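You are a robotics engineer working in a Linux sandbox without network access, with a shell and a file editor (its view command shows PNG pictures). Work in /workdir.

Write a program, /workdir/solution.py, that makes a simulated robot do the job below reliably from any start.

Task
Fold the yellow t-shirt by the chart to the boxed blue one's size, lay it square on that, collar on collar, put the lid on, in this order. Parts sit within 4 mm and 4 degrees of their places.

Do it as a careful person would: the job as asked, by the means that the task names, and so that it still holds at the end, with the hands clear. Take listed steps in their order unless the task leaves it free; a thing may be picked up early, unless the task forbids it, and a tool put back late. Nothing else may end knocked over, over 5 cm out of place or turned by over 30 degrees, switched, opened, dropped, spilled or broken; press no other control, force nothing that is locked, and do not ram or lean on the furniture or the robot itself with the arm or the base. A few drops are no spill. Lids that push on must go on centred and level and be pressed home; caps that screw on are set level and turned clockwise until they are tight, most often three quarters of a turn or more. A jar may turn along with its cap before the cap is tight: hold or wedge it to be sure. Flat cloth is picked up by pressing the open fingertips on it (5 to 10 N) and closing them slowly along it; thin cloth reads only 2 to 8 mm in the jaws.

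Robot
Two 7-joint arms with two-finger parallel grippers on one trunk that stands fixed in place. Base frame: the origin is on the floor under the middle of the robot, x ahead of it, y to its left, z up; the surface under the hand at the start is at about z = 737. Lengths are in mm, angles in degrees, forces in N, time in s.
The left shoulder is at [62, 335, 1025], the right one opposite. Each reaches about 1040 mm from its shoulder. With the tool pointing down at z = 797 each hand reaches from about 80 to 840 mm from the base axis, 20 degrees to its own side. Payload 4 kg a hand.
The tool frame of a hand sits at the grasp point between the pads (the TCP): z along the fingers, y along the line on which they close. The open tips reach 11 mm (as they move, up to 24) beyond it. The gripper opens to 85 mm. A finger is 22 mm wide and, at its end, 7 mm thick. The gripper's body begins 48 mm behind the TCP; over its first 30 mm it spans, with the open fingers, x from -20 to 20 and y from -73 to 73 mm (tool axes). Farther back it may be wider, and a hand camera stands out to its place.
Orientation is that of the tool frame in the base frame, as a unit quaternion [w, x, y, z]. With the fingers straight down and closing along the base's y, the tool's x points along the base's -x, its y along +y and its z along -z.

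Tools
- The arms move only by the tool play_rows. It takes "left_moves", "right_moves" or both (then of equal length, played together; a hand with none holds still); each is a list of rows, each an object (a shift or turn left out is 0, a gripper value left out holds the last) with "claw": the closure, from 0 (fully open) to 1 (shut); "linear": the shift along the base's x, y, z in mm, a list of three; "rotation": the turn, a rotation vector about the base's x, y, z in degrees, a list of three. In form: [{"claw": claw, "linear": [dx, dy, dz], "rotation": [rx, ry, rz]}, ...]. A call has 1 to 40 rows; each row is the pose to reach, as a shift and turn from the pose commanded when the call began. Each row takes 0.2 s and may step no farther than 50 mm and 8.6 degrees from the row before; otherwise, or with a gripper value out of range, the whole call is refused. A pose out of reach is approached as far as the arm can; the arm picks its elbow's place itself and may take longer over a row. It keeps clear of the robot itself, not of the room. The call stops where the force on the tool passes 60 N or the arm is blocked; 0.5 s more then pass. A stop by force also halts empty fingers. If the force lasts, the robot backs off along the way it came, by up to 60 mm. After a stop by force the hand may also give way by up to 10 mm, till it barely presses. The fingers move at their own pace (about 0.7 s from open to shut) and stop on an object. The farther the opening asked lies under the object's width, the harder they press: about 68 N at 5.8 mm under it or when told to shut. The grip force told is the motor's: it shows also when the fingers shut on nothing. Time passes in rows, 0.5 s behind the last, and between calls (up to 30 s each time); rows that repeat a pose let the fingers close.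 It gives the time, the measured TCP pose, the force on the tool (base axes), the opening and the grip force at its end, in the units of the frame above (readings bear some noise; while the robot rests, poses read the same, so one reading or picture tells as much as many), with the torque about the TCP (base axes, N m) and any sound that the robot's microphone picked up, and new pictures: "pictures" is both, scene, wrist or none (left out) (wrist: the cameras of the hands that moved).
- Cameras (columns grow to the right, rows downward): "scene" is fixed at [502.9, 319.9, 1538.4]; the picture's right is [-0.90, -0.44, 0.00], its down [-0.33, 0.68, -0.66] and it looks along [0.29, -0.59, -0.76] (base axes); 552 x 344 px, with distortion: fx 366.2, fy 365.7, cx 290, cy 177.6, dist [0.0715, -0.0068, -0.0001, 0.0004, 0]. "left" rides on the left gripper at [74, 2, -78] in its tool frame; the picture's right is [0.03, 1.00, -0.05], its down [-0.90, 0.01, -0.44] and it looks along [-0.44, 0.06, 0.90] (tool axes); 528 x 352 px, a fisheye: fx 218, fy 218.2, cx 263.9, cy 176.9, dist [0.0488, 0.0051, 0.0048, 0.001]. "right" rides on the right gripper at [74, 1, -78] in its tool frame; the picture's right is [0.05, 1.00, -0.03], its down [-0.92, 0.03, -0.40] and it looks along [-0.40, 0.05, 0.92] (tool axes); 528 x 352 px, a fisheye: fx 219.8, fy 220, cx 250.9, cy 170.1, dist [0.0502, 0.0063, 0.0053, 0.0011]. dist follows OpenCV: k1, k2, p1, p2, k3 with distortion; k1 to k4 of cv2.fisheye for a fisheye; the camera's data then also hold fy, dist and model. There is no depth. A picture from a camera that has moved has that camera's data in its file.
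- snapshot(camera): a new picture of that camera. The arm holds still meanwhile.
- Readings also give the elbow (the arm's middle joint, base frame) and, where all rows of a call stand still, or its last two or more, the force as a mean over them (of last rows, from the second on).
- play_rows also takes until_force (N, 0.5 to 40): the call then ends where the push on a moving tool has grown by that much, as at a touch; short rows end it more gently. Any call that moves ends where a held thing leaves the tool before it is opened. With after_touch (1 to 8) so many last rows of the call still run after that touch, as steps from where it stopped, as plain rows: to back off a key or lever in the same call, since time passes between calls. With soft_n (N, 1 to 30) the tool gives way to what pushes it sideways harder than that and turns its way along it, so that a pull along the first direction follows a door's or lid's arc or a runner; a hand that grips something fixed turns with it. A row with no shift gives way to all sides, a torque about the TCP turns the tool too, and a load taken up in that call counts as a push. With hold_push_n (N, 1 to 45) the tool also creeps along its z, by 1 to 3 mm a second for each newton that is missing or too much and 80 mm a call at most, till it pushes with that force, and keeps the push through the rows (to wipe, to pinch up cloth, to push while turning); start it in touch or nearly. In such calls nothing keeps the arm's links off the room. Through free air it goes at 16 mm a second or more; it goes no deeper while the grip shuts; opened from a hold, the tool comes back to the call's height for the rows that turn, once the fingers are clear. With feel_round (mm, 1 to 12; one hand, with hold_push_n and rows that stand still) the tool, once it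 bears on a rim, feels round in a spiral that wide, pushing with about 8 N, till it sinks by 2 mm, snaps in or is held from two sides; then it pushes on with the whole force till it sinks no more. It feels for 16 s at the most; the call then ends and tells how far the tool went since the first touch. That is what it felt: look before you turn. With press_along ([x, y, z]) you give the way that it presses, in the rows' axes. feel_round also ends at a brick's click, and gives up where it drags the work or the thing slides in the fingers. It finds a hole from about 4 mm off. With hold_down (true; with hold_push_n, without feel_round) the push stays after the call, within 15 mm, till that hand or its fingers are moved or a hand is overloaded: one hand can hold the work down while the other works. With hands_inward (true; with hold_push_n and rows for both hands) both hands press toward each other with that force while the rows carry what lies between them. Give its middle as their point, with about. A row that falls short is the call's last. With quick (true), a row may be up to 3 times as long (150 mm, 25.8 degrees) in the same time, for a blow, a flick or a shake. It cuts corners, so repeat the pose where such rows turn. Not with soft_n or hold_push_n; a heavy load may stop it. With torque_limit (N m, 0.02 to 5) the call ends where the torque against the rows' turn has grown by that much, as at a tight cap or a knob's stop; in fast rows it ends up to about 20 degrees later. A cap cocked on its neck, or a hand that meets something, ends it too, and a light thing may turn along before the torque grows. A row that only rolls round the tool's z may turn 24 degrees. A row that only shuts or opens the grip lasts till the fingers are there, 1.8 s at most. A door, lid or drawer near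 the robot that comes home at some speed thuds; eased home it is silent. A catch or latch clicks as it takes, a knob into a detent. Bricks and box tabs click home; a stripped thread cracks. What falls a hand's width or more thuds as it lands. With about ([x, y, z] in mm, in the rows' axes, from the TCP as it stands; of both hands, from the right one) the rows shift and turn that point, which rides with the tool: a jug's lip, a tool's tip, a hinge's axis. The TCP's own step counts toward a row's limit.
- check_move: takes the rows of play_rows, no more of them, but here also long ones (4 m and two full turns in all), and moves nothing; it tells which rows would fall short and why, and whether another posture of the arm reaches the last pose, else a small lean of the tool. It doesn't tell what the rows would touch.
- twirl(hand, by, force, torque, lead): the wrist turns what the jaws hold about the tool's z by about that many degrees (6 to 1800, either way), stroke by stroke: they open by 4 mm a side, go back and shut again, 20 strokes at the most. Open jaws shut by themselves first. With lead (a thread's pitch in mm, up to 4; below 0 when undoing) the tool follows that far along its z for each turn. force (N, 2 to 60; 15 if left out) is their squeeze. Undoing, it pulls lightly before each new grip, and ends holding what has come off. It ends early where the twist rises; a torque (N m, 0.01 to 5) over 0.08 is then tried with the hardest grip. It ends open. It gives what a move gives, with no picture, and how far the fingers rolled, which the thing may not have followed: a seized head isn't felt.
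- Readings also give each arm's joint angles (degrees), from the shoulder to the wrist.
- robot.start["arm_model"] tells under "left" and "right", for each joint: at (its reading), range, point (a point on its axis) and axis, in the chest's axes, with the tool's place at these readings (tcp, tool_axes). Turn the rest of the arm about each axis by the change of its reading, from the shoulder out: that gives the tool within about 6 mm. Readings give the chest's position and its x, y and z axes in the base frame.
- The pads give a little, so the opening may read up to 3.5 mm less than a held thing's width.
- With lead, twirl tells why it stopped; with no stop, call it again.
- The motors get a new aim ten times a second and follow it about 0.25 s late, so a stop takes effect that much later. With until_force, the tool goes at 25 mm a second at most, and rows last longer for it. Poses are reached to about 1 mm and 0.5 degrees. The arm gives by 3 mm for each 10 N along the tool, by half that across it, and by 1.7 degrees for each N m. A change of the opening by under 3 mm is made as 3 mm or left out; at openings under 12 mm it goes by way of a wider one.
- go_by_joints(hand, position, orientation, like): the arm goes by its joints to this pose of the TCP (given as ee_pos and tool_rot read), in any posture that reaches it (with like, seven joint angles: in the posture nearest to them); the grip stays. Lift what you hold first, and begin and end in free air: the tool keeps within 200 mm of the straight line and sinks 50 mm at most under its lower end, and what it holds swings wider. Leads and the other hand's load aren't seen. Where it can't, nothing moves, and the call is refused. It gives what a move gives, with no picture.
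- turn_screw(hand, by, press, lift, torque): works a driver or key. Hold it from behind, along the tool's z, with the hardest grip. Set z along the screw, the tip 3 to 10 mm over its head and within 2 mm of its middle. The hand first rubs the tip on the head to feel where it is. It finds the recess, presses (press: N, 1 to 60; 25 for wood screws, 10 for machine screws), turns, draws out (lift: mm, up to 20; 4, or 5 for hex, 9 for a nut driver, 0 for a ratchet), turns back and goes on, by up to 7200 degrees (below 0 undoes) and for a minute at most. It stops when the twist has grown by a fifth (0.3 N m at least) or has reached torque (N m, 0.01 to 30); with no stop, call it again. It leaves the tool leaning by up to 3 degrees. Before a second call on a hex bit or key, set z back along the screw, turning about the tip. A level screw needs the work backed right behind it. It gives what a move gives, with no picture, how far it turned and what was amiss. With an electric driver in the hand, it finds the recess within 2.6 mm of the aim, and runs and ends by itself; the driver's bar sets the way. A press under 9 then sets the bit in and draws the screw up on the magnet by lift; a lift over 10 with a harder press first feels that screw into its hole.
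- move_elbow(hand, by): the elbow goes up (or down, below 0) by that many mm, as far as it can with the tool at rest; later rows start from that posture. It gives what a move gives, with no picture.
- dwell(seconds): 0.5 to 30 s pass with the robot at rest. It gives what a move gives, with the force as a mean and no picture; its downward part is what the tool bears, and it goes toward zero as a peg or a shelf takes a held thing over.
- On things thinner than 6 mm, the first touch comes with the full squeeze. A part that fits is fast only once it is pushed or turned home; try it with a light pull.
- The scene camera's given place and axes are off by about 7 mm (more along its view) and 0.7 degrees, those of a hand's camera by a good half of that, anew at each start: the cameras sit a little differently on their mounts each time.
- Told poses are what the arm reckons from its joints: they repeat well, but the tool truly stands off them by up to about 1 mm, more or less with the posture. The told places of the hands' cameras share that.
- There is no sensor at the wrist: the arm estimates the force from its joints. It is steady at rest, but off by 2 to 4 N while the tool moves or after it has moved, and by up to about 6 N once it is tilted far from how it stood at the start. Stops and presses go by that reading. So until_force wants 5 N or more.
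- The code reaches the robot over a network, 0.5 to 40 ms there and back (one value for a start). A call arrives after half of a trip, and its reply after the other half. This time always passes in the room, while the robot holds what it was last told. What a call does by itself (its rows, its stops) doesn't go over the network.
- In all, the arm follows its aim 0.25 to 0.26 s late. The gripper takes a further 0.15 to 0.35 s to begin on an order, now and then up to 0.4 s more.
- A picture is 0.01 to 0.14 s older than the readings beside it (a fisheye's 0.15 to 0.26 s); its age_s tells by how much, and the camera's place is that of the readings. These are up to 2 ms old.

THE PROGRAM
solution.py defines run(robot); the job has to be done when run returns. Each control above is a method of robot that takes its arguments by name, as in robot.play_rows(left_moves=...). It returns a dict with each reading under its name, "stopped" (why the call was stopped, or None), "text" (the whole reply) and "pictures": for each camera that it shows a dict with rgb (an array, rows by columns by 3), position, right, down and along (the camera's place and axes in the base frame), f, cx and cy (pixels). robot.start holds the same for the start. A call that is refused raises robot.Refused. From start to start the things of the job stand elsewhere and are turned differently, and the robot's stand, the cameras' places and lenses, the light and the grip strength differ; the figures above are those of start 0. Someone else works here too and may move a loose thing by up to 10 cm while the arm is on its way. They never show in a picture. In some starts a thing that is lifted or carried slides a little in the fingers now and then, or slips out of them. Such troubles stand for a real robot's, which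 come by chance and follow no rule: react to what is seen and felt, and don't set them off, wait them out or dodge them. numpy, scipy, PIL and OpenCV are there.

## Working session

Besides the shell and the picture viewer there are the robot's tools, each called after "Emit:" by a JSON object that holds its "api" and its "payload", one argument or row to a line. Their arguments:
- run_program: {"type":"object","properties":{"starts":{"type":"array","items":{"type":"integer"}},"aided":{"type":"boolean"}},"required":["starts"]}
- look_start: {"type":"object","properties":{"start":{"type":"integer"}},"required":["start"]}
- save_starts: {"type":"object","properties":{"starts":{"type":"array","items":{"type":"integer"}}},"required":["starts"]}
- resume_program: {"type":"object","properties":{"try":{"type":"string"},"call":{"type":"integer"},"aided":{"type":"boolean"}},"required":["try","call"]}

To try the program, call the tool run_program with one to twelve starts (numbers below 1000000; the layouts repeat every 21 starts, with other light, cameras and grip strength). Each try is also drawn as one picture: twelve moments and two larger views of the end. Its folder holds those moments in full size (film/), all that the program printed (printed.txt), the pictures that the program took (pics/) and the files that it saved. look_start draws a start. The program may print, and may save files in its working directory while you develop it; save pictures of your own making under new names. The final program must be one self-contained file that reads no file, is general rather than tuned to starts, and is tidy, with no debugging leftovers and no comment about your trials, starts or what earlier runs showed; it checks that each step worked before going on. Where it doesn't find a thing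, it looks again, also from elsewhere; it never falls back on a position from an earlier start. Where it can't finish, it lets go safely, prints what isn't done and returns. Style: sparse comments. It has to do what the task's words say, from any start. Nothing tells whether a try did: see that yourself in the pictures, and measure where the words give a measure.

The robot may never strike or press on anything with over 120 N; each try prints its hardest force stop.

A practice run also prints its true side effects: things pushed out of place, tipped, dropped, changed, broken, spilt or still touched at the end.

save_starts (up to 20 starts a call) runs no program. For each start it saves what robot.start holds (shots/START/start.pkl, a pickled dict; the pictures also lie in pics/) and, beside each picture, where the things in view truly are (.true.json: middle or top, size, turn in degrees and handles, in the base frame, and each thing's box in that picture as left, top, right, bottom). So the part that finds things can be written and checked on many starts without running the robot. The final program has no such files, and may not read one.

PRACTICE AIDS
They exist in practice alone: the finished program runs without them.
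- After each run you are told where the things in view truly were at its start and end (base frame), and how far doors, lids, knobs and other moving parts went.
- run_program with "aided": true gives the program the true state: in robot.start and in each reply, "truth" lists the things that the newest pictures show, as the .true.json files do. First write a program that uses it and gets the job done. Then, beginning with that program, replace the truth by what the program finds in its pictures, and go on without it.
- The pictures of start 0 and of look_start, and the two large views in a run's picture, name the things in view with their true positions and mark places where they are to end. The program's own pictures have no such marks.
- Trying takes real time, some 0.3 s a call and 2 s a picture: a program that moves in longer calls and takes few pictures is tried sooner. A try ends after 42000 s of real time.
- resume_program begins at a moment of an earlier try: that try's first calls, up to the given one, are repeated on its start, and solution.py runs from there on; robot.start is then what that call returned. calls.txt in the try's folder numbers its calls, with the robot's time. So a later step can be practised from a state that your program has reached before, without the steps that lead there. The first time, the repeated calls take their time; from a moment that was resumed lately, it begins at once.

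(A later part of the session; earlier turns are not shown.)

```bash
cd /workdir && cat src/c_job.py && cat src/dbg.py && cat src/ed.py
```

```text
# ---------------------------------------------------------------- the job

class Job:
    def __init__(self, robot):
        self.arms = arms = Arms(robot)
        self.first = {camera: arms.picture(camera, robot.start) for camera in robot.start["pictures"]}
        self.table, self.scale = ROUGH_TABLE_Z, 1.0
        self.shirt = self.packet = self.edge = self.box = self.lid = self.pile_in_box = self.pile_size = None
        self.window = {}
        for hand in SIDE:
            picture, (p, R) = self.first[hand], arms.pose(hand)
            eye, along = R.inv().apply([picture.position - p, picture.axes[2]])
            top = np.arctan2(along[0], along[2]) + 0.96 * picture.data["cy"] / picture.data["fy"]
            tips = np.arctan2(11 - eye[0], 11 - eye[2])
            self.window[hand] = eye, np.degrees(top + tips) / 2, (top - tips) / 2

    # ------------------------------------------------------------ getting about

    def rest(self, hand):
        return np.array([430, 370 * SIDE[hand], self.table + 260]), tool(0)

    def hover(self, poses, opening):
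        """Bring the hands over their poses, each from its own side."""
        self.arms.go({hand: [(p + 140 * UP + (-30, 70 * SIDE[hand], 0), R, opening), (p + 60 * UP, R)]
                      for hand, (p, R) in poses.items()})

    def withdraw(self):
        paths = {}
        for hand, (p, _) in self.arms.aim.items():
            if p[2] < self.table + 170:
                home = unit(at(SHOULDER[hand] - p, 0))
                paths[hand] = [(at(p + 15 * home, max(p[2], self.table + 110)), None),
                               (at(p + 50 * home + (0, 50 * SIDE[hand], 0), self.table + 190), None)]
        if paths:
            self.arms.move(paths)

    def travel(self, poses):
        """Take the empty hands high over the table to their poses; a hand with none goes to rest."""
        self.withdraw()
        paths = {hand: [(*poses.get(hand, self.rest(hand)), 85)] for hand in SIDE}
        self.arms.move(paths)
        twisted = list(filter(self.arms.is_twisted, SIDE))
        for hand in twisted:
            self.arms.go_elbow_up(hand, *self.rest(hand))
        if twisted:
            self.arms.move(paths)

    def view_pose(self, hand, frame, radius):
        """Pose from which the camera sees that far round the frame's origin, from as near above it as it gets."""
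        eye, middle, spread = self.window[hand]
        height = min(radius / np.tan(spread), self.table + 410 - frame.origin[2])
        for back in range(0, 500, 10):
            p = frame(height=height) + back * unit(at(SHOULDER[hand] - frame.origin, 0))
            pitch, roll = -np.degrees(np.arctan(frame.local(p) / height))
            R = tool(frame.yaw, pitch - middle, roll)
            p = p - R.apply(eye)
            if np.linalg.norm(p - R.apply([0, 0, WRIST_TO_TIP - tip_reach(0)]) - SHOULDER[hand]) < WRIST_REACH - 10:
                break
        return p, R

    def look(self, frame, radius, hand=None):
        hand = hand or min(SIDE, key=lambda h: np.linalg.norm(frame.origin - SHOULDER[h]))
        self.travel({hand: self.view_pose(hand, frame, radius)})
        return self.arms.pictures(hand)[0]

    def level(self, frame, height):
        return Frame(at(frame.origin, self.table + height), frame.yaw)

    # ------------------------------------------------------------ finding things

    def spot_yellow(self, pictures):
        views = [TopView(picture, Frame([650, -100, self.table]), 750, 10.0) for picture in pictures]
        votes = ndimage.gaussian_filter(sum(view.yellow.astype(float) for view in views), 6)
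        return [Frame(views[0].points.reshape(-1, 3)[votes.argmax()])] if votes.max() > 0.4 else []

    def see_cloth(self, guesses, height, radius, hand=None):
        """The yellow cloth, seen whole and from above."""
        for guess in guesses + [Frame([650, y, 0]) for y in (0, -300, 300)]:
            frame = self.level(guess, height)
            for tries in range(3):
                cloth = Cloth(self.look(frame, radius + 25 * tries, hand), frame)
                if cloth.area < 10000:
                    break
                middle = Frame(cloth.points.mean(0), frame.yaw)
                if middle.near(frame, 90, 1) and (cloth.whole or tries):
                    return cloth
                frame = middle
        raise Trouble("the yellow t-shirt is not in sight")

    def see_shirt(self):
        cloth = self.see_cloth([self.shirt.moved(SHIRT_MIDDLE + 8)], 3, 195)
        self.shirt, self.scale = cloth.fit_shirt(self.level(self.shirt, 3))
        return cloth

    def see_packet(self, height, radius, hand=None):
        cloth = self.see_cloth([self.packet], height, radius, hand)
        self.packet, size = cloth.fit_rectangle()
        return cloth, size

    def locate(self, name, finder, height, guess):
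        """The frame of the box or the lid, measured from straight above it, and that picture."""
        places = [(guess, 135)] * bool(guess) + [(self.edge.moved(200, v), 200) for v in (-350, -580, -100, 150)]
        for place, radius in places:
            frame = self.level(place, height)
            for _ in range(4):
                picture = self.look(frame, radius, "right")
                found = finder(picture, Frame(frame.origin, self.edge.yaw))
                if not found:
                    break
                if radius == 135 and found.near(frame, 12, 4):
                    return found, picture
                frame, radius = found, 135
        raise Trouble(f"the {name} is not in sight")

    def see_box(self):
        self.box, picture = self.locate("box", find_box, RIM_HEIGHT, self.box)
        return picture

    def see_lid(self):
        self.lid, picture = self.locate("lid", find_lid, LID_HEIGHT, self.lid)
        return picture

    @property
    def pile(self):
        return self.level(self.box.moved(*self.pile_in_box), PILE_HEIGHT)

    def touch_table(self, cloth):
        spots = [self.level(self.shirt, 0)(u, v) for v in (230, 290, -190) for u in (60, 130)]
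        p = max(spots, key=lambda spot: min(cloth.gap(spot), cloth.room(spot) / 2, 60))
        R = tool(self.shirt.yaw, *best_tilts({"left": (p, self.shirt.yaw, 0, 0)})[0]["left"])
        tcp, _ = tips_on(p, R, 36)
        self.arms.go({"left": [(tcp + 150 * UP, R, 36), (tcp + 35 * UP, R)], "right": [self.rest("right")]})
        if not self.arms.move({"left": [(tcp - 40 * UP, R)]}, until_force=6):
            raise Trouble("the table was not felt")
        self.table += self.arms.pose("left")[0][2] - tcp[2]

    def calibrate(self):
        """See the box with the hand turned three ways, to learn how the right camera really sits."""
        rows, places = [], []
        for turn in (-75, 0, 75):
            frame = Frame(self.box.origin, azimuth(self.box.origin - SHOULDER["right"]) + turn)
            box = find_box(self.look(frame, 140, "right"), self.box)
            if not box:
                return False
            rows += list(np.c_[self.arms.pose("right")[1].as_matrix()[:2, :2], np.eye(2)])
            places += list(box.origin[:2])
        x, misfit = np.linalg.lstsq(rows, places, rcond=None)[:2]
        log("calib", x, misfit)
        if misfit.sum() > 6 or np.hypot(*x[:2]) > 15:
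            return False
        self.arms.camera_error["right"][:2] += x[:2]
        return True

    def survey(self):
        self.arms.go({hand: self.arms.swing(hand, self.rest(hand)[0], 0) for hand in SIDE})
        cloth = self.see_cloth(self.spot_yellow(self.first.values()), 3, 250)
        self.shirt, _ = cloth.fit_shirt()
        self.touch_table(cloth)
        for u in (100, 30, 160):
            hem = self.level(self.shirt, 0)
            self.edge = self.edge or find_edge(self.look(hem.moved(u), 190), hem)
        if not self.edge:
            raise Trouble("the table's edge is not in sight")
        for _ in range(3):
            self.see_box()
            if self.calibrate():
                break
        found = find_pile(self.see_box(), self.box) or find_pile(self.look(self.box.moved(turn=40), 160, "right"), self.box)
        if not found:
            raise Trouble("the blue t-shirt is not in sight")
        pile, self.pile_size = found
        self.pile_in_box = *self.box.local(pile.origin), pile.yaw - self.box.yaw

    # ------------------------------------------------------------ laying the shirt flat

    def stroke(self, cloth, goal):
        """Pin the shirt with one hand and sweep the turned-over part out to goal with the other."""
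        gap = cloth.gap(goal)
        crease = cloth.outline[np.linalg.norm(cloth.outline - goal, axis=1) < 1.2 * gap + 10]
        way = unit(goal - crease.mean(0))
        track = at(goal, self.table + 3.5) + np.outer(np.arange(-2 * gap - 15, 11), way)
        track = track[:max(np.cumprod(cloth.room(track) > 22).sum(), 2)]
        start, end = track[0], track[-1]
        places = cloth.view.points[cloth.view.depth(cloth.mask) > 35]
        apart = np.linalg.norm(places - start, axis=1)
        behind = (goal - places) @ way / np.linalg.norm(goal - places, axis=1)
        pin = at(places[np.argmax(behind + np.minimum(apart, 130) / 200 + apart / 3000)], self.table - 1)
        plans = []
        for hand, holder in OTHER.items():
            outward = azimuth(start - SHOULDER[hand])
            yaws = [outward + wrap(azimuth(way) + turn - outward) for turn in (90, -90)]
            for yaw, pin_yaw in product(yaws, (self.shirt.yaw, self.shirt.yaw + 70 * SIDE[holder])):
                if abs(yaw - outward) < 125:
                    first, cost = best_tilts({hand: (start, yaw, 0, 0), holder: (pin, pin_yaw, 0, 0)}, True)
                    last, more = best_tilts({hand: (end, yaw, *first[hand])}, True)
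                    plans.append((cost + more, hand, yaw, first[hand], last[hand], tool(pin_yaw, *first[holder])))
        _, hand, yaw, first, last, R = min(plans, key=lambda plan: plan[0])
        log("stroke", _, hand, yaw, first, last, self.shirt.local(np.array([pin, start, end])).round())
        sweep = [tips_on(start + s * (end - start), tool(yaw, *(first + s * (last - first))))
                 for s in np.linspace(0, 1, len(track) // 24 + 2)]
        poses = {hand: sweep[0], OTHER[hand]: tips_on(pin, R)}
        self.hover(poses, 0)
        if not self.come_down(cloth, poses):
            return
        self.arms.move({hand: sweep[1:]})

    def come_down(self, cloth, poses):
        if any(cloth.has_moved(picture) for picture in self.arms.pictures(*poses)):
            return False
        self.arms.move({hand: [pose] for hand, pose in poses.items()}, until_force=25)
        return all(self.arms.pose(hand)[0][2] < p[2] + 12 for hand, (p, _) in poses.items())

    def spread(self, sides):
        """Smooth the shirt until the given sides lie flat. Returns the cloth as it then lies."""
        marks = np.vstack([SHIRT_MARKS * (1, side) for side in sides])
        before = np.full(len(marks), np.inf)
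        for _ in range(8):
            cloth = self.see_shirt()
            goals = self.shirt(*self.scale * marks.T)
            gaps = cloth.gap(goals)
            log("gaps", gaps)
            # A small tuck that a stroke leaves as it is lies underneath; it opens when its side is turned over.
            gaps[(gaps < 40) & (np.abs(gaps - before) < 5)] = 0
            if gaps.max() < 11:
                return cloth
            before[gaps.argmax()] = gaps.max()
            self.stroke(cloth, goals[gaps.argmax()])
        raise Trouble("the t-shirt would not lie flat")

    # ------------------------------------------------------------ folding

    def pinch(self, cloth, grips, outward, span):
        """Pinch up cloth at hand -> (point, rotation). The inner finger stays put, so the shirt is not dragged."""
        def pose(hand, opening):
            p, R = grips[hand]
            return tips_on(at(p + outward * opening / 2, self.table - 2.5), R, opening)

        poses = {hand: pose(hand, span) for hand in grips}
        self.hover(poses, span)
        if not self.come_down(cloth, poses):
            return False
        openings = np.linspace(span, 0, 5)[1:]
        self.arms.move({hand: [(*pose(hand, o), o) for o in openings] + [(None, None)] for hand in grips})
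        if all(map(self.holds, grips)):
            return True
        self.release(outward)
        return False

    def holds(self, hand):
        return self.arms.opening(hand) > 0.1

    def release(self, way):
        """Open while sliding on, so that the trailing finger wipes the pinched edge flat."""
        paths = {}
        for hand, (p, R) in self.arms.aim.items():
            p = at(p, max(p[2], tips_on(at(p, self.table + 6), R)[0][2]))
            steps = ((3, 1), (6, 2), (12, 3), (25, 4), (46, 9), (30, 50))
            paths[hand] = [(p + along * way + height * UP, R, 30) for along, height in steps]
        self.arms.move(paths)

    def turn_over(self, arcs, way):
        """Carry the pinched edge along its arcs and let it go; if a hand loses it, lay it back."""
        if not self.arms.move({hand: arc[1:] for hand, arc in arcs.items()}) and all(map(self.holds, arcs)):
            self.release(way)
            return True
        reached = np.argmin([np.linalg.norm(p - self.arms.pose("left")[0]) for p, _ in arcs["left"]])
        self.arms.move({hand: arc[reached::-1] for hand, arc in arcs.items()})
        self.release(-way)
        return False

    def side_arcs(self, side, grips, crease):
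        """Arcs that carry hand -> (u, v) over the crease, and their cost."""
        yaw = self.shirt.yaw

        def point(hand, angle):
            u, v = grips[hand]
            radius, landing = v - crease, 10 + u / 33
            height = 0.75 * radius * np.sin(angle) + landing * angle / np.pi
            return at(self.shirt(u, side * (crease + radius * np.cos(angle))), self.table + height)

        first, cost = best_tilts({h: (point(h, 0), yaw, 0, 0) for h in grips})
        last, more = best_tilts({h: (point(h, np.pi) - 30 * side * self.shirt.v, yaw, first[h][0], 32 * side)
                                 for h in grips}, True)
        middle, _ = best_tilts({h: (point(h, np.pi / 2), yaw, *(first[h] + last[h]) / 2) for h in grips}, True, 0)
        log("side", grips, first, middle, last, cost, _, more)
        return cost + more, {h: arc(partial(point, h), yaw, (first[h], middle[h], last[h]), 10) for h in grips}

    def fold_side(self, side, last):
        half = self.pile_size[1] / 2
        for tries in range(4):
            cloth = self.spread([side] if last else [side, -side])
            outward = side * self.shirt.v
            tuck = cloth.gap(self.shirt(0, side * self.scale * HALF_SHIRT[0, 1]))
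            sleeve, hem = self.scale * np.array([(266, 181), (max(36, 24 + tuck), 109)]) - (0, 3 * tries)
            # The first fold also draws the shirt away from the box, to make room for the second.
            room = cloth.room(self.shirt(sleeve[0], -side * sleeve[1]))
            pull = 0 if last or room > 80 else 92 - room
            self.shirt = self.shirt.moved(v=side * pull)
            _, arcs = min((self.side_arcs(side, {hand: sleeve, OTHER[hand]: hem}, half - 1) for hand in SIDE),
                          key=lambda plan: plan[0])
            grips = {hand: (tips_of(*poses[0]) - pull * outward, poses[0][1]) for hand, poses in arcs.items()}
            if not self.pinch(cloth, grips, outward, 46):
                continue
            if pull:
                self.arms.move({hand: [(poses[0][0] + 8 * UP - s * outward, None) for s in (pull - 4, 0)]
                                for hand, poses in arcs.items()}, step=20)
            if not self.turn_over(arcs, -outward):
                continue
            if last:
                self.packet = self.shirt.moved(SHIRT_MIDDLE)
                reach = self.see_packet(7, 200)[1][1] / 2
            else:
                outline = self.see_shirt().outline
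                reach = np.percentile(side * self.shirt.local(outline)[:, 1], 90)
            log("reach", reach, half)
            if abs(reach - half) < 16:
                return
        raise Trouble("a side would not fold in neatly")

    def hem_arcs(self, hem, spots, radius, pull):
        """Arcs that carry the hem up to the collar once the strip is drawn nearer by pull, and their cost."""
        def point(hand, angle):
            along, height = radius * (1 - np.cos(angle)) - pull, 0.72 * radius * np.sin(angle) + 20
            return spots[hand] + along * hem.u + height * UP

        yaws = {hand: hem.yaw + 90 * side for hand, side in SIDE.items()}
        first, cost = best_tilts({h: (point(h, 0), yaws[h], -16, 0) for h in SIDE}, True, 0)
        last, more = best_tilts({h: (point(h, np.pi) + 35 * hem.u, yaws[h], -16, 32 * SIDE[h]) for h in SIDE}, True)
        middle, _ = best_tilts({h: (point(h, np.pi / 2), yaws[h], *first[h]) for h in SIDE}, True, 0)
        log("hem", pull, first, middle, last, cost, _, more)
        return cost + more, pull, {h: arc(partial(point, h), yaws[h], (first[h], middle[h], last[h]), 12) for h in SIDE}

    def fold_hem(self):
        for _ in range(4):
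            cloth, (length, width) = self.see_packet(7, 200)
            hem, crease = self.level(self.packet.moved(-length / 2), 0), length / 2 - 2
            spots = {hand: hem(28, side * (width / 2 - 26)) for hand, side in SIDE.items()}
            most = max(self.edge.local(hem(crease))[0] - 15, 95)
            _, pull, arcs = min((self.hem_arcs(hem, spots, crease - 28, most - less) for less in (75, 40, 0)),
                                key=lambda plan: plan[0])
            tilts, _ = best_tilts({hand: (spots[hand], hem.yaw + 90 * side, -12, 0) for hand, side in SIDE.items()})
            grips = {hand: (spots[hand], tool(hem.yaw + 90 * side, *tilts[hand])) for hand, side in SIDE.items()}
            log("hem pinch", tilts, _, pull)
            if not self.pinch(cloth, grips, -hem.u, 40):
                continue
            self.arms.move({hand: [(p + 15 * (UP - hem.u), None), arcs[hand][0]]
                            for hand, (p, _) in self.arms.aim.items()}, step=30)
            if self.turn_over(arcs, hem.u):
                self.packet = hem.moved(1.5 * crease - pull)
                return
            break
        raise Trouble("the hem would not fold up neatly")

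    # ------------------------------------------------------------ into the box

    def slide(self, size, shift):
        """Press the open fingertips on the packet and slide it over the table."""
        p = at(self.packet(115 - size[0] / 2), self.table + 2)
        plans = [best_tilts({hand: (p + s * shift, self.packet.yaw, 0, 0)}) for hand in SIDE for s in (0, 1)]
        tilts, _ = min((max(plans[i:i + 2], key=lambda plan: plan[1]) for i in (0, 2)), key=lambda plan: plan[1])
        (hand, tilt), = tilts.items()
        tcp, R = tips_on(p, tool(self.packet.yaw, *tilt), 70)
        self.arms.go({hand: [(tcp + 120 * UP, R, 70), (tcp + 33 * UP, R)], OTHER[hand]: [self.rest(OTHER[hand])]})
        self.arms.move({hand: [(tcp, R)]}, until_force=6)
        self.arms.move({hand: [(self.arms.aim[hand][0] + shift, None)]}, step=18)

    def pick_up(self):
        """Slide the packet's fold out over the table's edge and take it by its faces."""
        for _ in range(6):
            cloth, size = self.see_packet(14, 140, "right")
            if np.abs(size - self.pile_size).max() > 35:
                raise Trouble("the folded t-shirt is not the blue one's size")
            self.edge = find_edge(cloth.picture, self.edge.moved(80, self.edge.local(self.packet.origin)[1])) or self.edge
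            fold = self.level(self.packet.moved(-size[0] / 2), 0)
            overhang = -self.edge.local(fold.origin)[0]
            if abs(overhang - OVERHANG) > 8:
                aside = np.clip(min(fold.origin[1], cloth.room(cloth.outline).min() - 70), 0, 120)
                self.slide(size, (overhang - OVERHANG) * self.edge.u - aside * self.edge.v)
                continue
            grip = fold.moved(overhang - 8)

            def pose(u, v, height, roll):
                return tips_at(grip(u, v, height), tool(grip.yaw + 90, 0, -roll))

            self.arms.go({"right": [pose(0, -60, 200, 0)]})
            self.arms.go_elbow_up("right", *pose(-42, -60, 130, 30))
            self.arms.go({"right": [pose(-47, 0, 70, 55), pose(-42, 0, 8, 76), pose(0, 0, 0, 76)]})
            self.arms.go({"right": [(*pose(0, 0, 3 * k, 76), 85 - 85 * k / 4) for k in range(1, 5)] + [(None, None)]})
            self.arms.go({"right": [pose(23, 0, 70, 55), pose(48, -20, 130, 25), pose(48, -60, 215, 0)]}, step=30)
            return size[0] - overhang + 8, size[0]
        raise Trouble("the folded t-shirt could not be taken up")

    def lay_in(self):
        free, length = self.pick_up()
        p, R = self.arms.aim["right"]
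        over = tips_at(self.pile(150, 0, free + 58), tool(self.pile.yaw - 90))
        self.arms.go({"right": [((p + over[0]) / 2, tool((self.packet.yaw + self.pile.yaw) / 2)), over]})
        find_box(self.arms.pictures("right")[0], self.box)
        pile, R = self.pile, tool(self.pile.yaw - 90, 0, 25)
        end = length / 2 - free + LAY_SHIFT

        def pose(s, height):
            return tips_at(pile(end + s, 0, height), R)

        self.arms.go({"right": [pose(170, free + 39), pose(167, free + 4), pose(125, free - 6)]}, step=30)
        self.arms.go({"right": [pose(75, 105), pose(50, 80), pose(20, 48), pose(0, 26)]}, step=25)
        self.arms.go({"right": [(*pose(-5, 26), 25), (*pose(-13, 28), 45), pose(-23, 32), pose(-35, 45), pose(-55, 80)]}, step=20)
        picture = self.see_box()
        packet, size = Cloth(picture, self.level(self.pile, PILE_HEIGHT + 14), 250).fit_rectangle()
        log("RESULT", self.pile.local(packet.origin), packet.yaw - self.pile.yaw, size, self.pile_size)

    # ------------------------------------------------------------ the lid

    def put_lid_on(self):
        arms = self.arms
        self.lid = find_lid(self.see_box(), self.level(self.box, LID_HEIGHT))
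        self.see_lid()
        lid, box = self.lid, self.box
        pitch = max(best_tilts({"right": (at(f.origin, self.table + 130), f.yaw, 8, 0)})[0]["right"][0] for f in (lid, box))
        tcp, R = tips_on(lid.origin, tool(lid.yaw, pitch), 45)
        arms.go({"right": [(tcp + 60 * UP, R, 70)]})
        fit_ribbon(arms.pictures("right")[0], lid)
        arms.go({"right": [(tcp + 14 * UP, R)]})
        arms.move({"right": [(tcp - 20 * UP, R)]}, until_force=5)
        grip = at(tcp, arms.pose("right")[0][2] + 8)
        lid = lid.moved(height=grip[2] - 8 - tips_on(lid.origin, R, 70)[0][2])
        arms.go({"right": [(grip, R)]})
        before = fit_ribbon(arms.pictures("right")[0], lid)
        arms.go({"right": [(grip, R, 0)]})
        arms.go({"right": [(grip + 100 * UP, R)]}, step=30)

        def pose(frame, height):
            turn = Rot.from_euler("z", frame.yaw - lid.yaw, degrees=True)
            return at(frame(*lid.local(grip)), grip[2] + height), turn * R

        arms.go({"right": [pose(box, 100), pose(box, 80)]}, step=30)
        expected = Frame(at(box(*lid.local(before.origin)), lid.origin[2] + 80), box.yaw + before.yaw - lid.yaw)
        now = fit_ribbon(arms.pictures("right")[0], expected)
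        goal = box.moved(*now.local(expected.origin), expected.yaw - now.yaw)
        log("inhand", now.local(expected.origin), expected.yaw - now.yaw)
        arms.go({"right": [pose(goal, 50)]}, step=20)
        arms.move({"right": [pose(goal, -6)]}, until_force=8)
        log("SEAT", arms.pose("right")[0][2] - grip[2])
        arms.go({"right": [(None, None, 70), (arms.aim["right"][0] + 50 * UP, None)]})
        self.lid = self.level(box, LID_HEIGHT)
        self.see_lid()
        log("LID", box.local(self.lid.origin), self.lid.yaw - box.yaw)
        arms.go({"right": [self.rest("right")]})


def run(robot):
    job = Job(robot)
    job.survey()
    job.fold_side(1, False)
    job.fold_side(-1, True)
    job.fold_hem()
    job.lay_in()
    job.put_lid_on()

# ---- development only
import time as _time, pickle as _pickle, json as _json
_T0 = _time.time(); _LOG = open("log.txt", "w"); TRUTH = {}; _N = [0]
def log(*a):
    import re
    print(re.sub(r"(\.\d\d)\d+", r"\1", " ".join(map(str, a))).replace("array", ""), file=_LOG, flush=True)
_call, _move, _picture = Arms.call, Arms.move, Arms.picture
def _c(self, name, **k):
    r = _call(self, name, **k); _N[0] += 1
    for t in r.get("truth", []) or []: TRUTH[t["name"].split()[0]] = t
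    if name == "go_by_joints": log(f"#{_N[0]} JUMP", k["hand"], np.round(k["like"]), r[k["hand"] + "_joint angles"])
    if name == "snapshot" and r.get("truth"): log(f"#{_N[0]} snap {k}", [list(t.values())[1:] for t in r["truth"] if t["name"].startswith("yellow")])
    return r
def _m(self, paths, step=45.0, **k):
    import sys
    s = _move(self, paths, step, **k); f = sys._getframe(1)
    if f.f_code.co_name == "go": f = f.f_back
    log(f"#{_N[0]} [{_time.time()-_T0:.0f}s t={self.now['t']:.1f}] {f.f_code.co_name}:{f.f_lineno} stop={s}")
    if s and "force on the tool changed" not in s: log("   TEXT", [l for l in self.now["text"].splitlines() if "row" in l or "reach" in l or "left the" in l])
    for h in paths: log("      ", h, self.pose(h)[0], "F", self.now[h + "_ft_force"], "o", self.opening(h), "q", np.round(self.now[h + "_joint angles"]).astype(int))
    return s
def _p(self, camera, reply):
    gripper = (*self.pose(camera), self.opening(camera)) if camera in SIDE else None
    r = _picture(self, camera, reply)
    _pickle.dump((r.data, gripper, dict(TRUTH)), open(f"p{_N[0]:03d}_{camera}.pkl", "wb"))
    return r
Arms.call, Arms.move, Arms.picture = _c, _m, _p

np.set_printoptions(precision=1, suppress=True, linewidth=200, legacy="1.25")
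Frame.__repr__ = lambda f: f"F({f.origin}, {f.yaw:.1f})"
def _trace(owner, name):
    get, put = (owner.__getitem__, owner.__setitem__) if isinstance(owner, dict) else (lambda n: getattr(owner, n), lambda n, v: setattr(owner, n, v))
    fn = get(name)
    def w(*a, **k):
        if owner is Job:
            log(f"#{_N[0]} >>> {name}")
            plain = lambda v: ("F", v.origin, v.yaw) if isinstance(v, Frame) else v
            _pickle.dump(({n: plain(v) for n, v in vars(a[0]).items() if n not in ("arms", "first")}, a[0].arms.camera_error), open(f"state{_N[0]:03d}.pk", "wb"))
        r = fn(*a, **k); log(f"#{_N[0]} === {name} ->", r); return r
    put(name, w)
for _n in "find_box find_lid find_pile find_edge fit_ribbon".split(): _trace(globals(), _n)
for _n in "fit_shirt fit_rectangle has_moved".split(): _trace(Cloth, _n)
for _n in "survey calibrate spread stroke fold_side fold_hem slide pick_up lay_in settle put_lid_on".split():
    if hasattr(Job, _n): _trace(Job, _n)
def edit(path, *pairs):
    s = open('/workdir/src/' + path).read()
    for a, b in zip(pairs[::2], pairs[1::2]):
        if isinstance(a, tuple):
            i = s.index(a[0]); j = s.index(a[1], i) if a[1] else len(s); s = s[:i] + b + s[j:]
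        else:
            assert s.count(a) == 1, (s.count(a), a); s = s.replace(a, b)
    open('/workdir/src/' + path, 'w').write(s)
```

```bash
cd /workdir && ls runs | tail -8; for s in 12 14 15 7; do echo "=== $s"; tail -n 22 runs/018_start$s/log.txt | cut -c1-330; done
```

```text
017_start8
017_start9
018_start12
018_start14
018_start15
018_start20
018_start4
018_start7
=== 12
       left [ 429.6  369.1 1009.3] F [-0.9, -0.2, 0.3] o 85.2 q [-19  12 -16 101   4  68   2]
       right [571.1 138.1 966.1] F [0.2, -0.9, 2.0] o 85.2 q [ 36  57 -38  37  40  86 -56]
#82 snap {'camera': 'right'} [[[548.0, 24.0, 759.0], [[640.0, 93.0, 768.0], [478.0, 88.0, 738.0], [482.0, -46.0, 753.0], [642.0, -39.0, 768.0]], 781.0, [[648.0, -2.0, 751.0], [645.0, 58.0, 754.0], [547.0, -25.0, 763.0], [547.0, 97.0, 763.0]], 0.24, [629.0, 21.0, 751.0]]]
#83 [412s t=138.2] travel:578 stop=None
       left [ 429.5  369.1 1009.2] F [-1.3, 0.8, 0.8] o 85.2 q [-19  12 -16 101   4  68   2]
       right [ 502.3   20.9 1018.7] F [0.1, 1.3, 1.9] o 85.2 q [ 18  38 -46  70  36  77 -62]
#85 snap {'camera': 'right'} [[[548.0, 24.0, 759.0], [[640.0, 93.0, 768.0], [478.0, 88.0, 738.0], [482.0, -46.0, 753.0], [642.0, -39.0, 768.0]], 781.0, [[648.0, -2.0, 751.0], [645.0, 58.0, 754.0], [547.0, -25.0, 763.0], [547.0, 97.0, 763.0]], 0.24, [629.0, 21.0, 751.0]]]
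#85 === fit_rectangle -> (F([561.4  23.2 763.8], 1.0), ([160.4, 140.3]))
#85 === find_edge -> F([519.2  24.8 749.8], -1.8)
#86 [415s t=143.2] pick_up:922 stop=None
       right [511.6 -37.6 974.4] F [1.1, -0.4, 1.2] o 85.2 q [  3  50 -67  71  45  86  27]
#87 JUMP right [ 34.  26. -21. 115.  62.  37. -11.] [33.8, 26.3, -21.4, 114.5, 61.8, 37.0, -10.5]
#88 [419s t=149.0] pick_up:924 stop=None
       right [488.1  21.8 754.7] F [0.8, -0.9, 3.4] o 85.2 q [ 69  74   0 112 113  79 -96]
#89 [436s t=151.2] pick_up:925 stop=None
       right [488.2  21.6 767.1] F [2.2, -3.2, 3.7] o 6.4 q [ 69  72   0 114 113  79 -95]
#90 [493s t=155.5] pick_up:926 stop=None
       right [559.9 -36.4 987.3] F [-0.3, 0.3, 2.9] o 6.4 q [ 12  46 -43  59  30  85  43]
#90 === pick_up -> (130.58, 160.40)
#91 [561s t=159.3] lay_in:934 stop=a hand fell short
   TEXT ['right hand out of reach, approached as far as the arm can: row 12 (row 12: joint 4 at its end (1 is at the shoulder); short by 16.0 mm and 7.0 degrees)']
       right [ 714.1 -129.8  987.3] F [-0.5, -0.1, 2.2] o 6.0 q [ 17  68 -22   1  22 110  -8]
=== 14
       left [429.1 370.1 995.8] F [-0.2, 2.3, -0.7] o 85.3 q [ -8  12  -2 103   1  66   6]
       right [531.3  72.5 939. ] F [1.5, 0.7, -0.9] o 85.3 q [ 27  47 -38  64  38  73 -69]
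#81 snap {'camera': 'right'} [[[513.0, 0.0, 747.0], [[606.0, 62.0, 750.0], [450.0, 76.0, 741.0], [445.0, -64.0, 730.0], [599.0, -66.0, 752.0]], 768.0, [[601.0, -35.0, 740.0], [607.0, 26.0, 740.0], [510.0, -35.0, 752.0], [527.0, 54.0, 752.0]], 0.25, [595.0, -5.0, 739.0]]]
#82 [385s t=138.5] travel:578 stop=None
       left [428.9 370.8 997. ] F [0.6, 1.7, -1.7] o 85.3 q [ -8  12  -2 103   1  66   6]
       right [458.3   7.1 988.7] F [0.6, 1.1, -0.2] o 85.3 q [ 20  33 -42  82  33  70 -71]
#84 snap {'camera': 'right'} [[[513.0, 0.0, 747.0], [[606.0, 62.0, 750.0], [450.0, 76.0, 741.0], [445.0, -64.0, 730.0], [599.0, -66.0, 752.0]], 768.0, [[601.0, -35.0, 740.0], [607.0, 26.0, 740.0], [510.0, -35.0, 752.0], [527.0, 54.0, 752.0]], 0.25, [595.0, -5.0, 739.0]]]
#84 === fit_rectangle -> (F([520.7   0.9 751. ], -3.4), ([159.6, 145.1]))
#84 === find_edge -> F([483.9   3.6 737. ], -4.1)
#85 [388s t=142.8] pick_up:922 stop=None
       right [471.8 -56.3 961.2] F [0.9, 0.8, -0.7] o 85.3 q [ -1  45 -67  82  42  79  19]
#86 JUMP right [ 38.  25. -22. 120.  65.  39. -23.] [38.1, 25.6, -21.6, 119.8, 64.5, 39.2, -22.9]
#87 [391s t=148.2] pick_up:924 stop=None
       right [453.4   3.8 742.8] F [1.9, 2.5, 0.3] o 85.3 q [  79   76    5  112  102   73 -100]
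#88 [401s t=149.8] pick_up:925 stop=None
       right [453.2   4.4 755. ] F [2.8, 2.1, -1.7] o 6.1 q [ 79  74   5 114 102  73 -99]
#89 [550s t=153.9] pick_up:926 stop=None
       right [519.5 -60.1 975.7] F [0.2, 1.3, 0.1] o 5.5 q [ 10  39 -39  73  24  76  38]
#89 === pick_up -> (124.65, 159.60)
#90 [688s t=158.8] lay_in:934 stop=a hand fell short
   TEXT ['right hand out of reach, approached as far as the arm can: row 19 (row 19: joint 4 at its end (1 is at the shoulder); short by 11.0 mm and 5.0 degrees)']
       right [ 746.3 -243.1  969. ] F [0.5, 0.4, -0.1] o 5.2 q [  7  69  -5   2   5 108 -55]
=== 15
       left [428.  370.3 990.1] F [0.7, -2.5, 1.7] o 85.1 q [-38  16 -40 103  11  65  -6]
       right [515.3 151.5 946.1] F [-1.6, -0.1, 1.4] o 85.1 q [ 38  52 -34  51  36  78 -64]
#92 snap {'camera': 'right'} [[[516.0, 41.0, 740.0], [[591.0, 121.0, 741.0], [443.0, 116.0, 733.0], [457.0, -35.0, 739.0], [603.0, -37.0, 750.0]], 764.0, [[608.0, -3.0, 736.0], [604.0, 57.0, 736.0], [527.0, 3.0, 744.0], [522.0, 74.0, 745.0]], 0.26, [598.0, 54.0, 733.0]]]
#93 [400s t=156.7] travel:578 stop=None
       left [428.1 370.5 989.8] F [1.2, -1.3, 1.4] o 85.1 q [-38  16 -40 103  11  65  -6]
       right [ 463.3   41.5 1000.1] F [-0.4, 0.4, 0.8] o 85.1 q [ 26  34 -38  77  32  71 -65]
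#95 snap {'camera': 'right'} [[[516.0, 41.0, 740.0], [[591.0, 121.0, 741.0], [443.0, 116.0, 733.0], [457.0, -35.0, 739.0], [603.0, -37.0, 750.0]], 764.0, [[608.0, -3.0, 736.0], [604.0, 57.0, 736.0], [527.0, 3.0, 744.0], [522.0, 74.0, 745.0]], 0.26, [598.0, 54.0, 733.0]]]
#95 === fit_rectangle -> (F([523.3  41.9 745.2], 1.8), ([157.9, 151.3]))
#95 === find_edge -> F([483.2  40.3 731.2], 2.2)
#96 [403s t=161.0] pick_up:922 stop=None
       right [477.5 -19.7 955.4] F [-0.2, 2.4, 1.0] o 85.1 q [  6  46 -61  78  40  79  25]
#97 JUMP right [ 40.  28. -21. 117.  66.  37. -20.] [40.6, 27.6, -19.9, 117.3, 65.5, 37.0, -19.8]
#98 [406s t=166.5] pick_up:924 stop=None
       right [452.5  39.9 736.7] F [-3.1, -2.0, 1.7] o 85.1 q [ 78  76   3 110 107  75 -98]
#99 [414s t=168.1] pick_up:925 stop=None
       right [452.3  39.3 748.9] F [-3.1, -1.9, -0.5] o 6.1 q [ 78  75   3 112 107  75 -98]
#100 [489s t=171.7] pick_up:926 stop=None
       right [525.3 -17.9 970.4] F [-1.0, 0.8, 0.9] o 5.6 q [ 14  43 -41  67  27  79  40]
#100 === pick_up -> (127.05, 157.86)
#101 [615s t=175.5] lay_in:934 stop=a hand fell short
   TEXT ['right hand out of reach, approached as far as the arm can: row 15 (row 15: joint 4 at its end (1 is at the shoulder); short by 16.0 mm and 7.0 degrees)']
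       right [ 722.5 -129.2  967.1] F [-1.1, 0.0, -0.3] o 5.6 q [ 17  69 -13   2  13 108 -33]
=== 7
#95 === find_edge -> F([ 485.2 -169.7  743.4], -37.4)
#96 [426s t=155.4] pick_up:922 stop=None
       right [ 438.4 -198.7  966.1] F [0.0, 1.4, -2.2] o 85.2 q [-16  25 -49 100  21  65   3]
#97 JUMP right [ 34.  26. -21. 116.  48.  57. -45.] [34.7, 26.4, -20.4, 116.2, 47.8, 56.7, -44.1]
#98 [429s t=160.7] pick_up:924 stop=None
       right [ 468.  -140.4  749. ] F [0.6, 0.8, 0.6] o 85.2 q [ 64  75   1  96  67  79 -81]
#99 [437s t=162.2] pick_up:925 stop=None
       right [ 467.9 -140.6  761.1] F [1.0, -1.5, 0.4] o 5.3 q [ 64  73   0  97  67  80 -81]
#100 [476s t=165.1] pick_up:926 stop=None
       right [ 472.1 -234.   982.8] F [-0.8, 0.3, -1.3] o 4.8 q [-18  25 -44  95  18  68  12]
#100 === pick_up -> (130.69, 166.56)
#101 [556s t=170.8] lay_in:934 stop=None
       right [ 510.4 -671.8  983.9] F [0.5, -0.8, -2.1] o 4.8 q [-36  38   3  64  -2  78 -90]
#103 snap {'camera': 'right'} [[[510.0, -673.0, 916.0], [[567.0, -642.0, 867.0], [513.0, -600.0, 839.0], [436.0, -691.0, 844.0], [494.0, -740.0, 973.0]], 997.0, [[517.0, -649.0, 831.0], [474.0, -686.0, 827.0], [544.0, -641.0, 909.0], [476.0, -713.0, 899.0]], 0.1, [507.0, -675.0, 826.0]]]
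#103 === find_box -> F([ 400.9 -587.9  784.4], -37.0)
#104 [643s t=174.2] lay_in:942 stop=None
       right [ 455.  -627.8  917.3] F [1.6, 0.0, -1.8] o 4.8 q [-33  20   4 115  -1  20 -90]
#105 [695s t=176.5] lay_in:943 stop=None
       right [ 356.  -551.1  818.2] F [1.1, 2.0, -0.2] o 4.8 q [-35  25   1 144  -3 -14 -89]
#106 [736s t=181.9] lay_in:944 stop=a hand fell short
   TEXT ['right hand out of reach, approached as far as the arm can: row 4 (row 4: joint 4 at its end (1 is at the shoulder); short by 19.0 mm and 0.0 degrees)']
       right [ 340.2 -538.4  825.4] F [0.7, 0.6, -0.6] o 44.9 q [-86  60 -86 145 -78 -67 -15]
```

```bash
cd /workdir && echo "=== 20"; tail -n 75 runs/018_start20/log.txt | cut -c1-260; echo; echo "=== 4"; grep -v "^       " runs/018_start4/log.txt | tail -n 60 | cut -c1-330
```

```text
=== 20
#106 === pick_up -> (129.46, 160.02)
#107 [656s t=187.8] lay_in:934 stop=None
       right [ 581.5 -631.8  984.8] F [1.0, 0.7, 1.1] o 4.9 q [-30  44  -1  53   1  84 -92]
#109 snap {'camera': 'right'} [[[583.0, -633.0, 916.0], [[588.0, -570.0, 837.0], [516.0, -644.0, 844.0], [573.0, -700.0, 972.0], [638.0, -601.0, 968.0]], 997.0, [[585.0, -606.0, 826.0], [554.0, -646.0, 824.0], [626.0, -606.0, 909.0], [560.0, -671.0, 902.0]], 0
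#109 === find_box -> F([ 462.7 -562.5  788.3], -30.8)
#110 [754s t=191.1] lay_in:942 stop=None
       right [ 519.6 -592.9  918.4] F [-0.2, 0.0, 0.2] o 4.9 q [-30  24  -1 109   4  23 -96]
#111 [806s t=194.2] lay_in:943 stop=None
       right [ 414.1 -528.4  821.6] F [0.8, 0.8, 2.4] o 4.9 q [-25  26   4 137   3  -8 -96]
#112 [819s t=196.1] lay_in:944 stop=None
       right [ 367.1 -499.5  875.9] F [0.0, 0.3, 0.4] o 44.8 q [-23  11   6 143   2   1 -95]
#113 [821s t=198.7] withdraw:572 stop=None
       right [ 323.  -525.4  938.4] F [0.8, 1.2, 1.4] o 44.8 q [-66  -2 -25 138 -15  20 -67]
#114 [823s t=201.6] travel:578 stop=None
       left [ 431.2  370.3 1006.4] F [1.4, 0.2, -1.0] o 85.0 q [ 33  14  49 103 -12  69  20]
       right [ 399.4 -526.   960.7] F [0.1, 1.6, 1.0] o 84.7 q [-56  12 -30 113  10  46 -10]
#116 snap {'camera': 'right'} [[[449.0, -552.0, 787.0], [[560.0, -543.0, 794.0], [434.0, -459.0, 790.0], [349.0, -571.0, 799.0], [494.0, -654.0, 791.0]], 813.0, [[536.0, -574.0, 782.0], [500.0, -628.0, 783.0], [488.0, -511.0, 790.0], [435.0, -598.0, 784.0]], 0
#116 === find_box -> F([ 457.8 -556.   788.3], -30.7)
#116 === fit_rectangle -> (F([ 453.6 -558.2  787.3], -32.2), ([175. , 140.1]))
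RESULT [ 2.7 -3.7] -0.57 [175.  140.1] [157.3 150.2]
#116 === lay_in -> None
#116 >>> put_lid_on
#117 [824s t=203.4] travel:578 stop=None
       left [ 431.1  370.2 1006.4] F [1.0, 0.1, -0.9] o 85.0 q [ 33  14  49 103 -12  69  20]
       right [ 399.6 -526.   960.8] F [-0.3, 0.7, 0.9] o 84.7 q [-56  12 -30 113  10  46 -10]
#119 snap {'camera': 'right'} [[[449.0, -552.0, 787.0], [[560.0, -543.0, 794.0], [434.0, -459.0, 790.0], [349.0, -571.0, 799.0], [494.0, -654.0, 791.0]], 813.0, [[536.0, -574.0, 782.0], [500.0, -628.0, 783.0], [488.0, -511.0, 790.0], [435.0, -598.0, 784.0]], 0
#119 === find_box -> F([ 457.8 -556.   788.3], -30.7)
#119 === fit_ribbon -> F([ 276.9 -767.9  822.3], -69.3)
#119 === find_lid -> F([ 276.9 -767.9  822.3], -69.3)
#120 [827s t=207.1] travel:578 stop=None
       left [ 431.2  370.2 1006.4] F [0.9, 0.6, -0.7] o 85.0 q [ 33  14  49 103 -12  69  20]
       right [ 249.4 -707.3  993.9] F [0.3, 0.8, 1.9] o 84.7 q [-76  12 -16 105   6  53 -12]
#122 snap {'camera': 'right'} [[[449.0, -552.0, 787.0], [[560.0, -543.0, 794.0], [434.0, -459.0, 790.0], [349.0, -571.0, 799.0], [494.0, -654.0, 791.0]], 813.0, [[536.0, -574.0, 782.0], [500.0, -628.0, 783.0], [488.0, -511.0, 790.0], [435.0, -598.0, 784.0]], 0
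#122 === fit_ribbon -> F([ 275.7 -769.   822.3], -69.2)
#122 === find_lid -> F([ 275.7 -769.   822.3], -69.2)
#123 [829s t=210.1] put_lid_on:958 stop=None
       right [ 274.7 -765.6  906.7] F [0.1, 0.6, 0.7] o 70.7 q [-72  28 -13  99  10  46 -14]
#125 snap {'camera': 'right'} [[[449.0, -552.0, 787.0], [[560.0, -543.0, 794.0], [434.0, -459.0, 790.0], [349.0, -571.0, 799.0], [494.0, -654.0, 791.0]], 813.0, [[536.0, -574.0, 782.0], [500.0, -628.0, 783.0], [488.0, -511.0, 790.0], [435.0, -598.0, 784.0]], 0
#125 === fit_ribbon -> F([ 275.1 -768.7  822.3], -69.2)
#126 [831s t=212.1] put_lid_on:960 stop=None
       right [ 274.4 -765.5  860. ] F [0.6, 0.9, 0.8] o 70.7 q [-72  32 -13 103  12  39 -16]
#127 [832s t=213.7] put_lid_on:961 stop=stopped in row 1 (right hand): the force on the tool changed by as much as was asked; the commanded pose now lies on the row's line, as far along as the tool got
       right [ 275.3 -765.7  844.7] F [0.8, 0.9, 2.8] o 70.7 q [-72  34 -12 103  12  36 -17]
#128 [832s t=214.4] put_lid_on:964 stop=None
       right [ 273.6 -766.5  852.5] F [-0.3, 1.2, 1.5] o 70.7 q [-72  33 -12 103  12  38 -16]
#130 snap {'camera': 'right'} [[[449.0, -552.0, 787.0], [[560.0, -543.0, 794.0], [434.0, -459.0, 790.0], [349.0, -571.0, 799.0], [494.0, -654.0, 791.0]], 813.0, [[536.0, -574.0, 782.0], [500.0, -628.0, 783.0], [488.0, -511.0, 790.0], [435.0, -598.0, 784.0]], 0
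#130 === fit_ribbon -> F([ 276.4 -772.4  827. ], -69.2)
#131 [835s t=217.4] put_lid_on:966 stop=None
       right [ 273.7 -766.4  852.7] F [0.2, 0.6, 1.1] o 40.9 q [-72  33 -12 103  12  38 -16]
#132 [836s t=219.5] put_lid_on:967 stop=None
       right [ 273.7 -766.   951.4] F [0.2, -0.3, 1.0] o 40.9 q [-73  24 -14  95   8  53 -12]
#133 [838s t=222.2] put_lid_on:973 stop=None
       right [ 454.8 -554.5  931.8] F [-0.2, 0.4, 0.0] o 40.9 q [-49  24 -26 103  14  48 -14]
#135 snap {'camera': 'right'} [[[449.0, -552.0, 787.0], [[560.0, -543.0, 794.0], [434.0, -459.0, 790.0], [349.0, -571.0, 799.0], [494.0, -654.0, 791.0]], 813.0, [[536.0, -574.0, 782.0], [500.0, -628.0, 783.0], [488.0, -511.0, 790.0], [435.0, -598.0, 784.0]], 0
#135 === fit_ribbon -> F([ 460.3 -559.   907. ], -30.9)
inhand [-0.2  0.8] 0.18
#136 [841s t=224.9] put_lid_on:978 stop=None
       right [ 455.  -554.6  901.9] F [0.1, 1.2, 1.1] o 40.9 q [-49  26 -26 106  17  44 -17]
#137 [851s t=227.8] put_lid_on:979 stop=stopped in row 2 (right hand): the force on the tool changed by as much as was asked; the commanded pose now lies on the row's line, as far along as the tool got
       right [ 454.9 -554.1  856.5] F [0.4, 0.9, 3.1] o 40.9 q [-46  30 -23 109  20  36 -20]
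SEAT 3.79
#138 [859s t=231.1] put_lid_on:981 stop=None
       right [ 454.3 -553.7  905.4] F [-0.2, -0.2, 1.6] o 70.3 q [-48  26 -25 105  17  44 -16]
#139 [860s t=232.2] withdraw:572 stop=None
       right [ 411.4 -579.3  936.6] F [2.0, 1.6, 0.9] o 70.3 q [-57  20 -27 106  12  48  -6]
#140 [861s t=233.6] travel:578 stop=None
       left [ 431.1  370.3 1006.4] F [0.3, -0.1, -1.5] o 85.0 q [ 33  14  49 103 -12  69  20]
       right [ 398.2 -526.5  992.8] F [1.2, 1.4, 0.8] o 85.0 q [-56  10 -30 109   7  53  -7]
#142 snap {'camera': 'right'} [[[449.0, -552.0, 787.0], [[560.0, -543.0, 794.0], [435.0, -459.0, 790.0], [350.0, -571.0, 799.0], [494.0, -654.0, 791.0]], 813.0, [[537.0, -574.0, 782.0], [501.0, -628.0, 783.0], [489.0, -511.0, 790.0], [435.0, -598.0, 784.0]], 0
#142 === fit_ribbon -> F([ 458.8 -555.7  822.3], -30.5)
#142 === find_lid -> F([ 458.8 -555.7  822.3], -30.5)
LID [0.7 0.7] 0.13
#143 [863s t=236.4] put_lid_on:985 stop=None
       right [ 430.  -369.7 1006.3] F [-0.3, -1.3, 0.9] o 85.0 q [-39  16 -42 100  12  68  -6]
#143 === put_lid_on -> None

=== 4
#25 snap {'camera': 'right'} [[[687.0, 188.0, 749.0], [[745.0, 410.0, 749.0], [493.0, 303.0, 750.0], [552.0, 54.0, 763.0], [864.0, 157.0, 748.0]], 773.0, [[554.0, 56.0, 748.0], [493.0, 303.0, 750.0], [754.0, 404.0, 749.0], [790.0, -12.0, 749.0]], 1.0, [846.0, 202.0, 748.0]]]
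#25 === find_box -> F([ 749.7 -180.8  786.4], -4.2)
calib [   2.3   -0.5  750.2 -183. ] [0.1]
#25 === calibrate -> True
#26 [29s t=37.9] travel:578 stop=None
#28 snap {'camera': 'right'} [[[687.0, 188.0, 749.0], [[745.0, 410.0, 749.0], [493.0, 303.0, 750.0], [552.0, 54.0, 763.0], [864.0, 157.0, 748.0]], 773.0, [[554.0, 56.0, 748.0], [493.0, 303.0, 750.0], [754.0, 404.0, 749.0], [790.0, -12.0, 749.0]], 1.0, [846.0, 202.0, 748.0]]]
#28 === find_box -> F([ 750.4 -182.9  786.4], -4.2)
#28 === find_pile -> (F([ 744.8 -182.8  766.4], -5.0), ([159.7, 151.4]))
#28 === survey -> None
#28 >>> fold_side
#28 >>> spread
#29 [32s t=41.9] travel:578 stop=None
#31 snap {'camera': 'left'} [[[687.0, 188.0, 749.0], [[745.0, 410.0, 749.0], [493.0, 303.0, 750.0], [552.0, 54.0, 763.0], [864.0, 157.0, 748.0]], 773.0, [[554.0, 56.0, 748.0], [493.0, 303.0, 750.0], [754.0, 404.0, 749.0], [790.0, -12.0, 749.0]], 1.0, [846.0, 202.0, 748.0]]]
#31 === fit_shirt -> (F([497.7 163.  748.4], 5.6), 1.00)
gaps [ 2.7  0.8  2.1 26.6  0.6  2.6]
#31 >>> stroke
stroke 0.0 right -39.68 [0. 0.] [0. 0.] [[ 267.  158.]
 [  48.  -88.]
 [  -8. -144.]]
#32 [38s t=48.0] hover:561 stop=None
#34 snap {'camera': 'right'} [[[687.0, 188.0, 749.0], [[745.0, 410.0, 749.0], [493.0, 303.0, 750.0], [552.0, 54.0, 763.0], [864.0, 157.0, 748.0]], 773.0, [[554.0, 56.0, 748.0], [493.0, 303.0, 750.0], [754.0, 404.0, 749.0], [790.0, -12.0, 749.0]], 1.0, [846.0, 202.0, 748.0]]]
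#35 snap {'camera': 'left'} [[[687.0, 188.0, 749.0], [[745.0, 410.0, 749.0], [493.0, 303.0, 750.0], [552.0, 54.0, 763.0], [864.0, 157.0, 748.0]], 773.0, [[554.0, 56.0, 748.0], [493.0, 303.0, 750.0], [754.0, 404.0, 749.0], [790.0, -12.0, 749.0]], 1.0, [846.0, 202.0, 748.0]]]
#35 === has_moved -> False
#35 === has_moved -> False
#36 [53s t=52.1] come_down:747 stop=None
#37 [66s t=53.5] stroke:742 stop=None
#37 === stroke -> None
#38 [72s t=55.3] withdraw:572 stop=None
#39 [74s t=58.1] travel:578 stop=None
#41 snap {'camera': 'left'} [[[684.0, 187.0, 749.0], [[754.0, 403.0, 748.0], [493.0, 302.0, 750.0], [516.0, 37.0, 748.0], [787.0, -14.0, 748.0]], 754.0, [[516.0, 37.0, 748.0], [493.0, 302.0, 750.0], [754.0, 403.0, 748.0], [787.0, -14.0, 748.0]], 1.0, [842.0, 200.0, 748.0]]]
#41 === fit_shirt -> (F([496.3 165.2 748.4], 4.0), 0.99)
gaps [2.2 0.4 3.3 1.3 1.  3. ]
#41 === spread -> <<run_path>.Cloth object at 0x7f103dcf48a0>
side {'left': ([264.8, 180.2]), 'right': ([ 35.8, 108.5])} {'left': ([0., 0.]), 'right': ([16.,  0.])} {'left': ([4., 8.]), 'right': ([16., 16.])} {'left': ([12.,  8.]), 'right': ([12., 24.])} 0.16 0.02 0.49
side {'right': ([264.8, 180.2]), 'left': ([ 35.8, 108.5])} {'left': ([-20.,   0.]), 'right': ([56.,  0.])} {'left': ([ 4., -8.]), 'right': ([32., 24.])} {'left': ([-8., 16.]), 'right': ([24., 32.])} 224.37 0.44 0.89
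#42 [80s t=65.2] hover:561 stop=None
#44 snap {'camera': 'left'} [[[684.0, 187.0, 749.0], [[754.0, 403.0, 748.0], [493.0, 302.0, 750.0], [516.0, 37.0, 748.0], [787.0, -14.0, 748.0]], 754.0, [[516.0, 37.0, 748.0], [493.0, 302.0, 750.0], [754.0, 403.0, 748.0], [787.0, -14.0, 748.0]], 1.0, [842.0, 200.0, 748.0]]]
#45 snap {'camera': 'right'} [[[684.0, 187.0, 749.0], [[754.0, 403.0, 748.0], [493.0, 302.0, 750.0], [516.0, 37.0, 748.0], [787.0, -14.0, 748.0]], 754.0, [[516.0, 37.0, 748.0], [493.0, 302.0, 750.0], [754.0, 403.0, 748.0], [787.0, -14.0, 748.0]], 1.0, [842.0, 200.0, 748.0]]]
#45 === has_moved -> False
#45 === has_moved -> False
#46 [89s t=69.3] come_down:747 stop=None
#47 [112s t=71.7] pinch:780 stop=None
#48 [146s t=75.0] turn_over:800 stop=None
#49 [156s t=76.8] release:796 stop=None
#50 [157s t=78.9] withdraw:572 stop=None
#51 [159s t=81.6] travel:578 stop=None
#53 snap {'camera': 'left'} [[[683.0, 156.0, 751.0], [[497.0, 236.0, 748.0], [509.0, 44.0, 748.0], [780.0, -13.0, 748.0], [851.0, 247.0, 748.0]], 770.0, [[509.0, 44.0, 748.0], [504.0, 192.0, 765.0], [754.0, 138.0, 767.0], [780.0, -13.0, 748.0]], 0.73, [841.0, 200.0, 748.0]]]
#53 === fit_shirt -> (F([492.1 175.3 748.4], 2.5), 1.00)
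reach 59.25 75.68
#53 >>> spread
#54 [161s t=84.0] travel:578 stop=None
#56 snap {'camera': 'left'} [[[683.0, 156.0, 751.0], [[497.0, 236.0, 748.0], [509.0, 44.0, 748.0], [780.0, -13.0, 748.0], [851.0, 247.0, 748.0]], 770.0, [[509.0, 44.0, 748.0], [504.0, 192.0, 765.0], [754.0, 138.0, 767.0], [780.0, -13.0, 748.0]], 0.73, [841.0, 200.0, 748.0]]]
#56 === fit_shirt -> (F([491.8 172.7 748.4], 3.0), 0.99)
gaps [ 77.3 145.8   2.1   1.    0.6   1.1]
#56 >>> stroke
stroke 1.22 left 1.36 [4. 0.] [4. 0.] [[ 271.   24.]
 [ 236. -101.]
 [ 245.  216.]]
#57 [168s t=90.0] hover:561 stop=stopped in row 17 (left hand): the force on the tool passed its limit at 67 N (the readings are from after the stop) (hand on the other arm); the commanded pose is now the measured one
   TEXT ['stopped in row 17 (left hand): the force on the tool passed its limit at 67 N (the readings are from after the stop) (hand on the other arm); the commanded pose is now the measured one']
```

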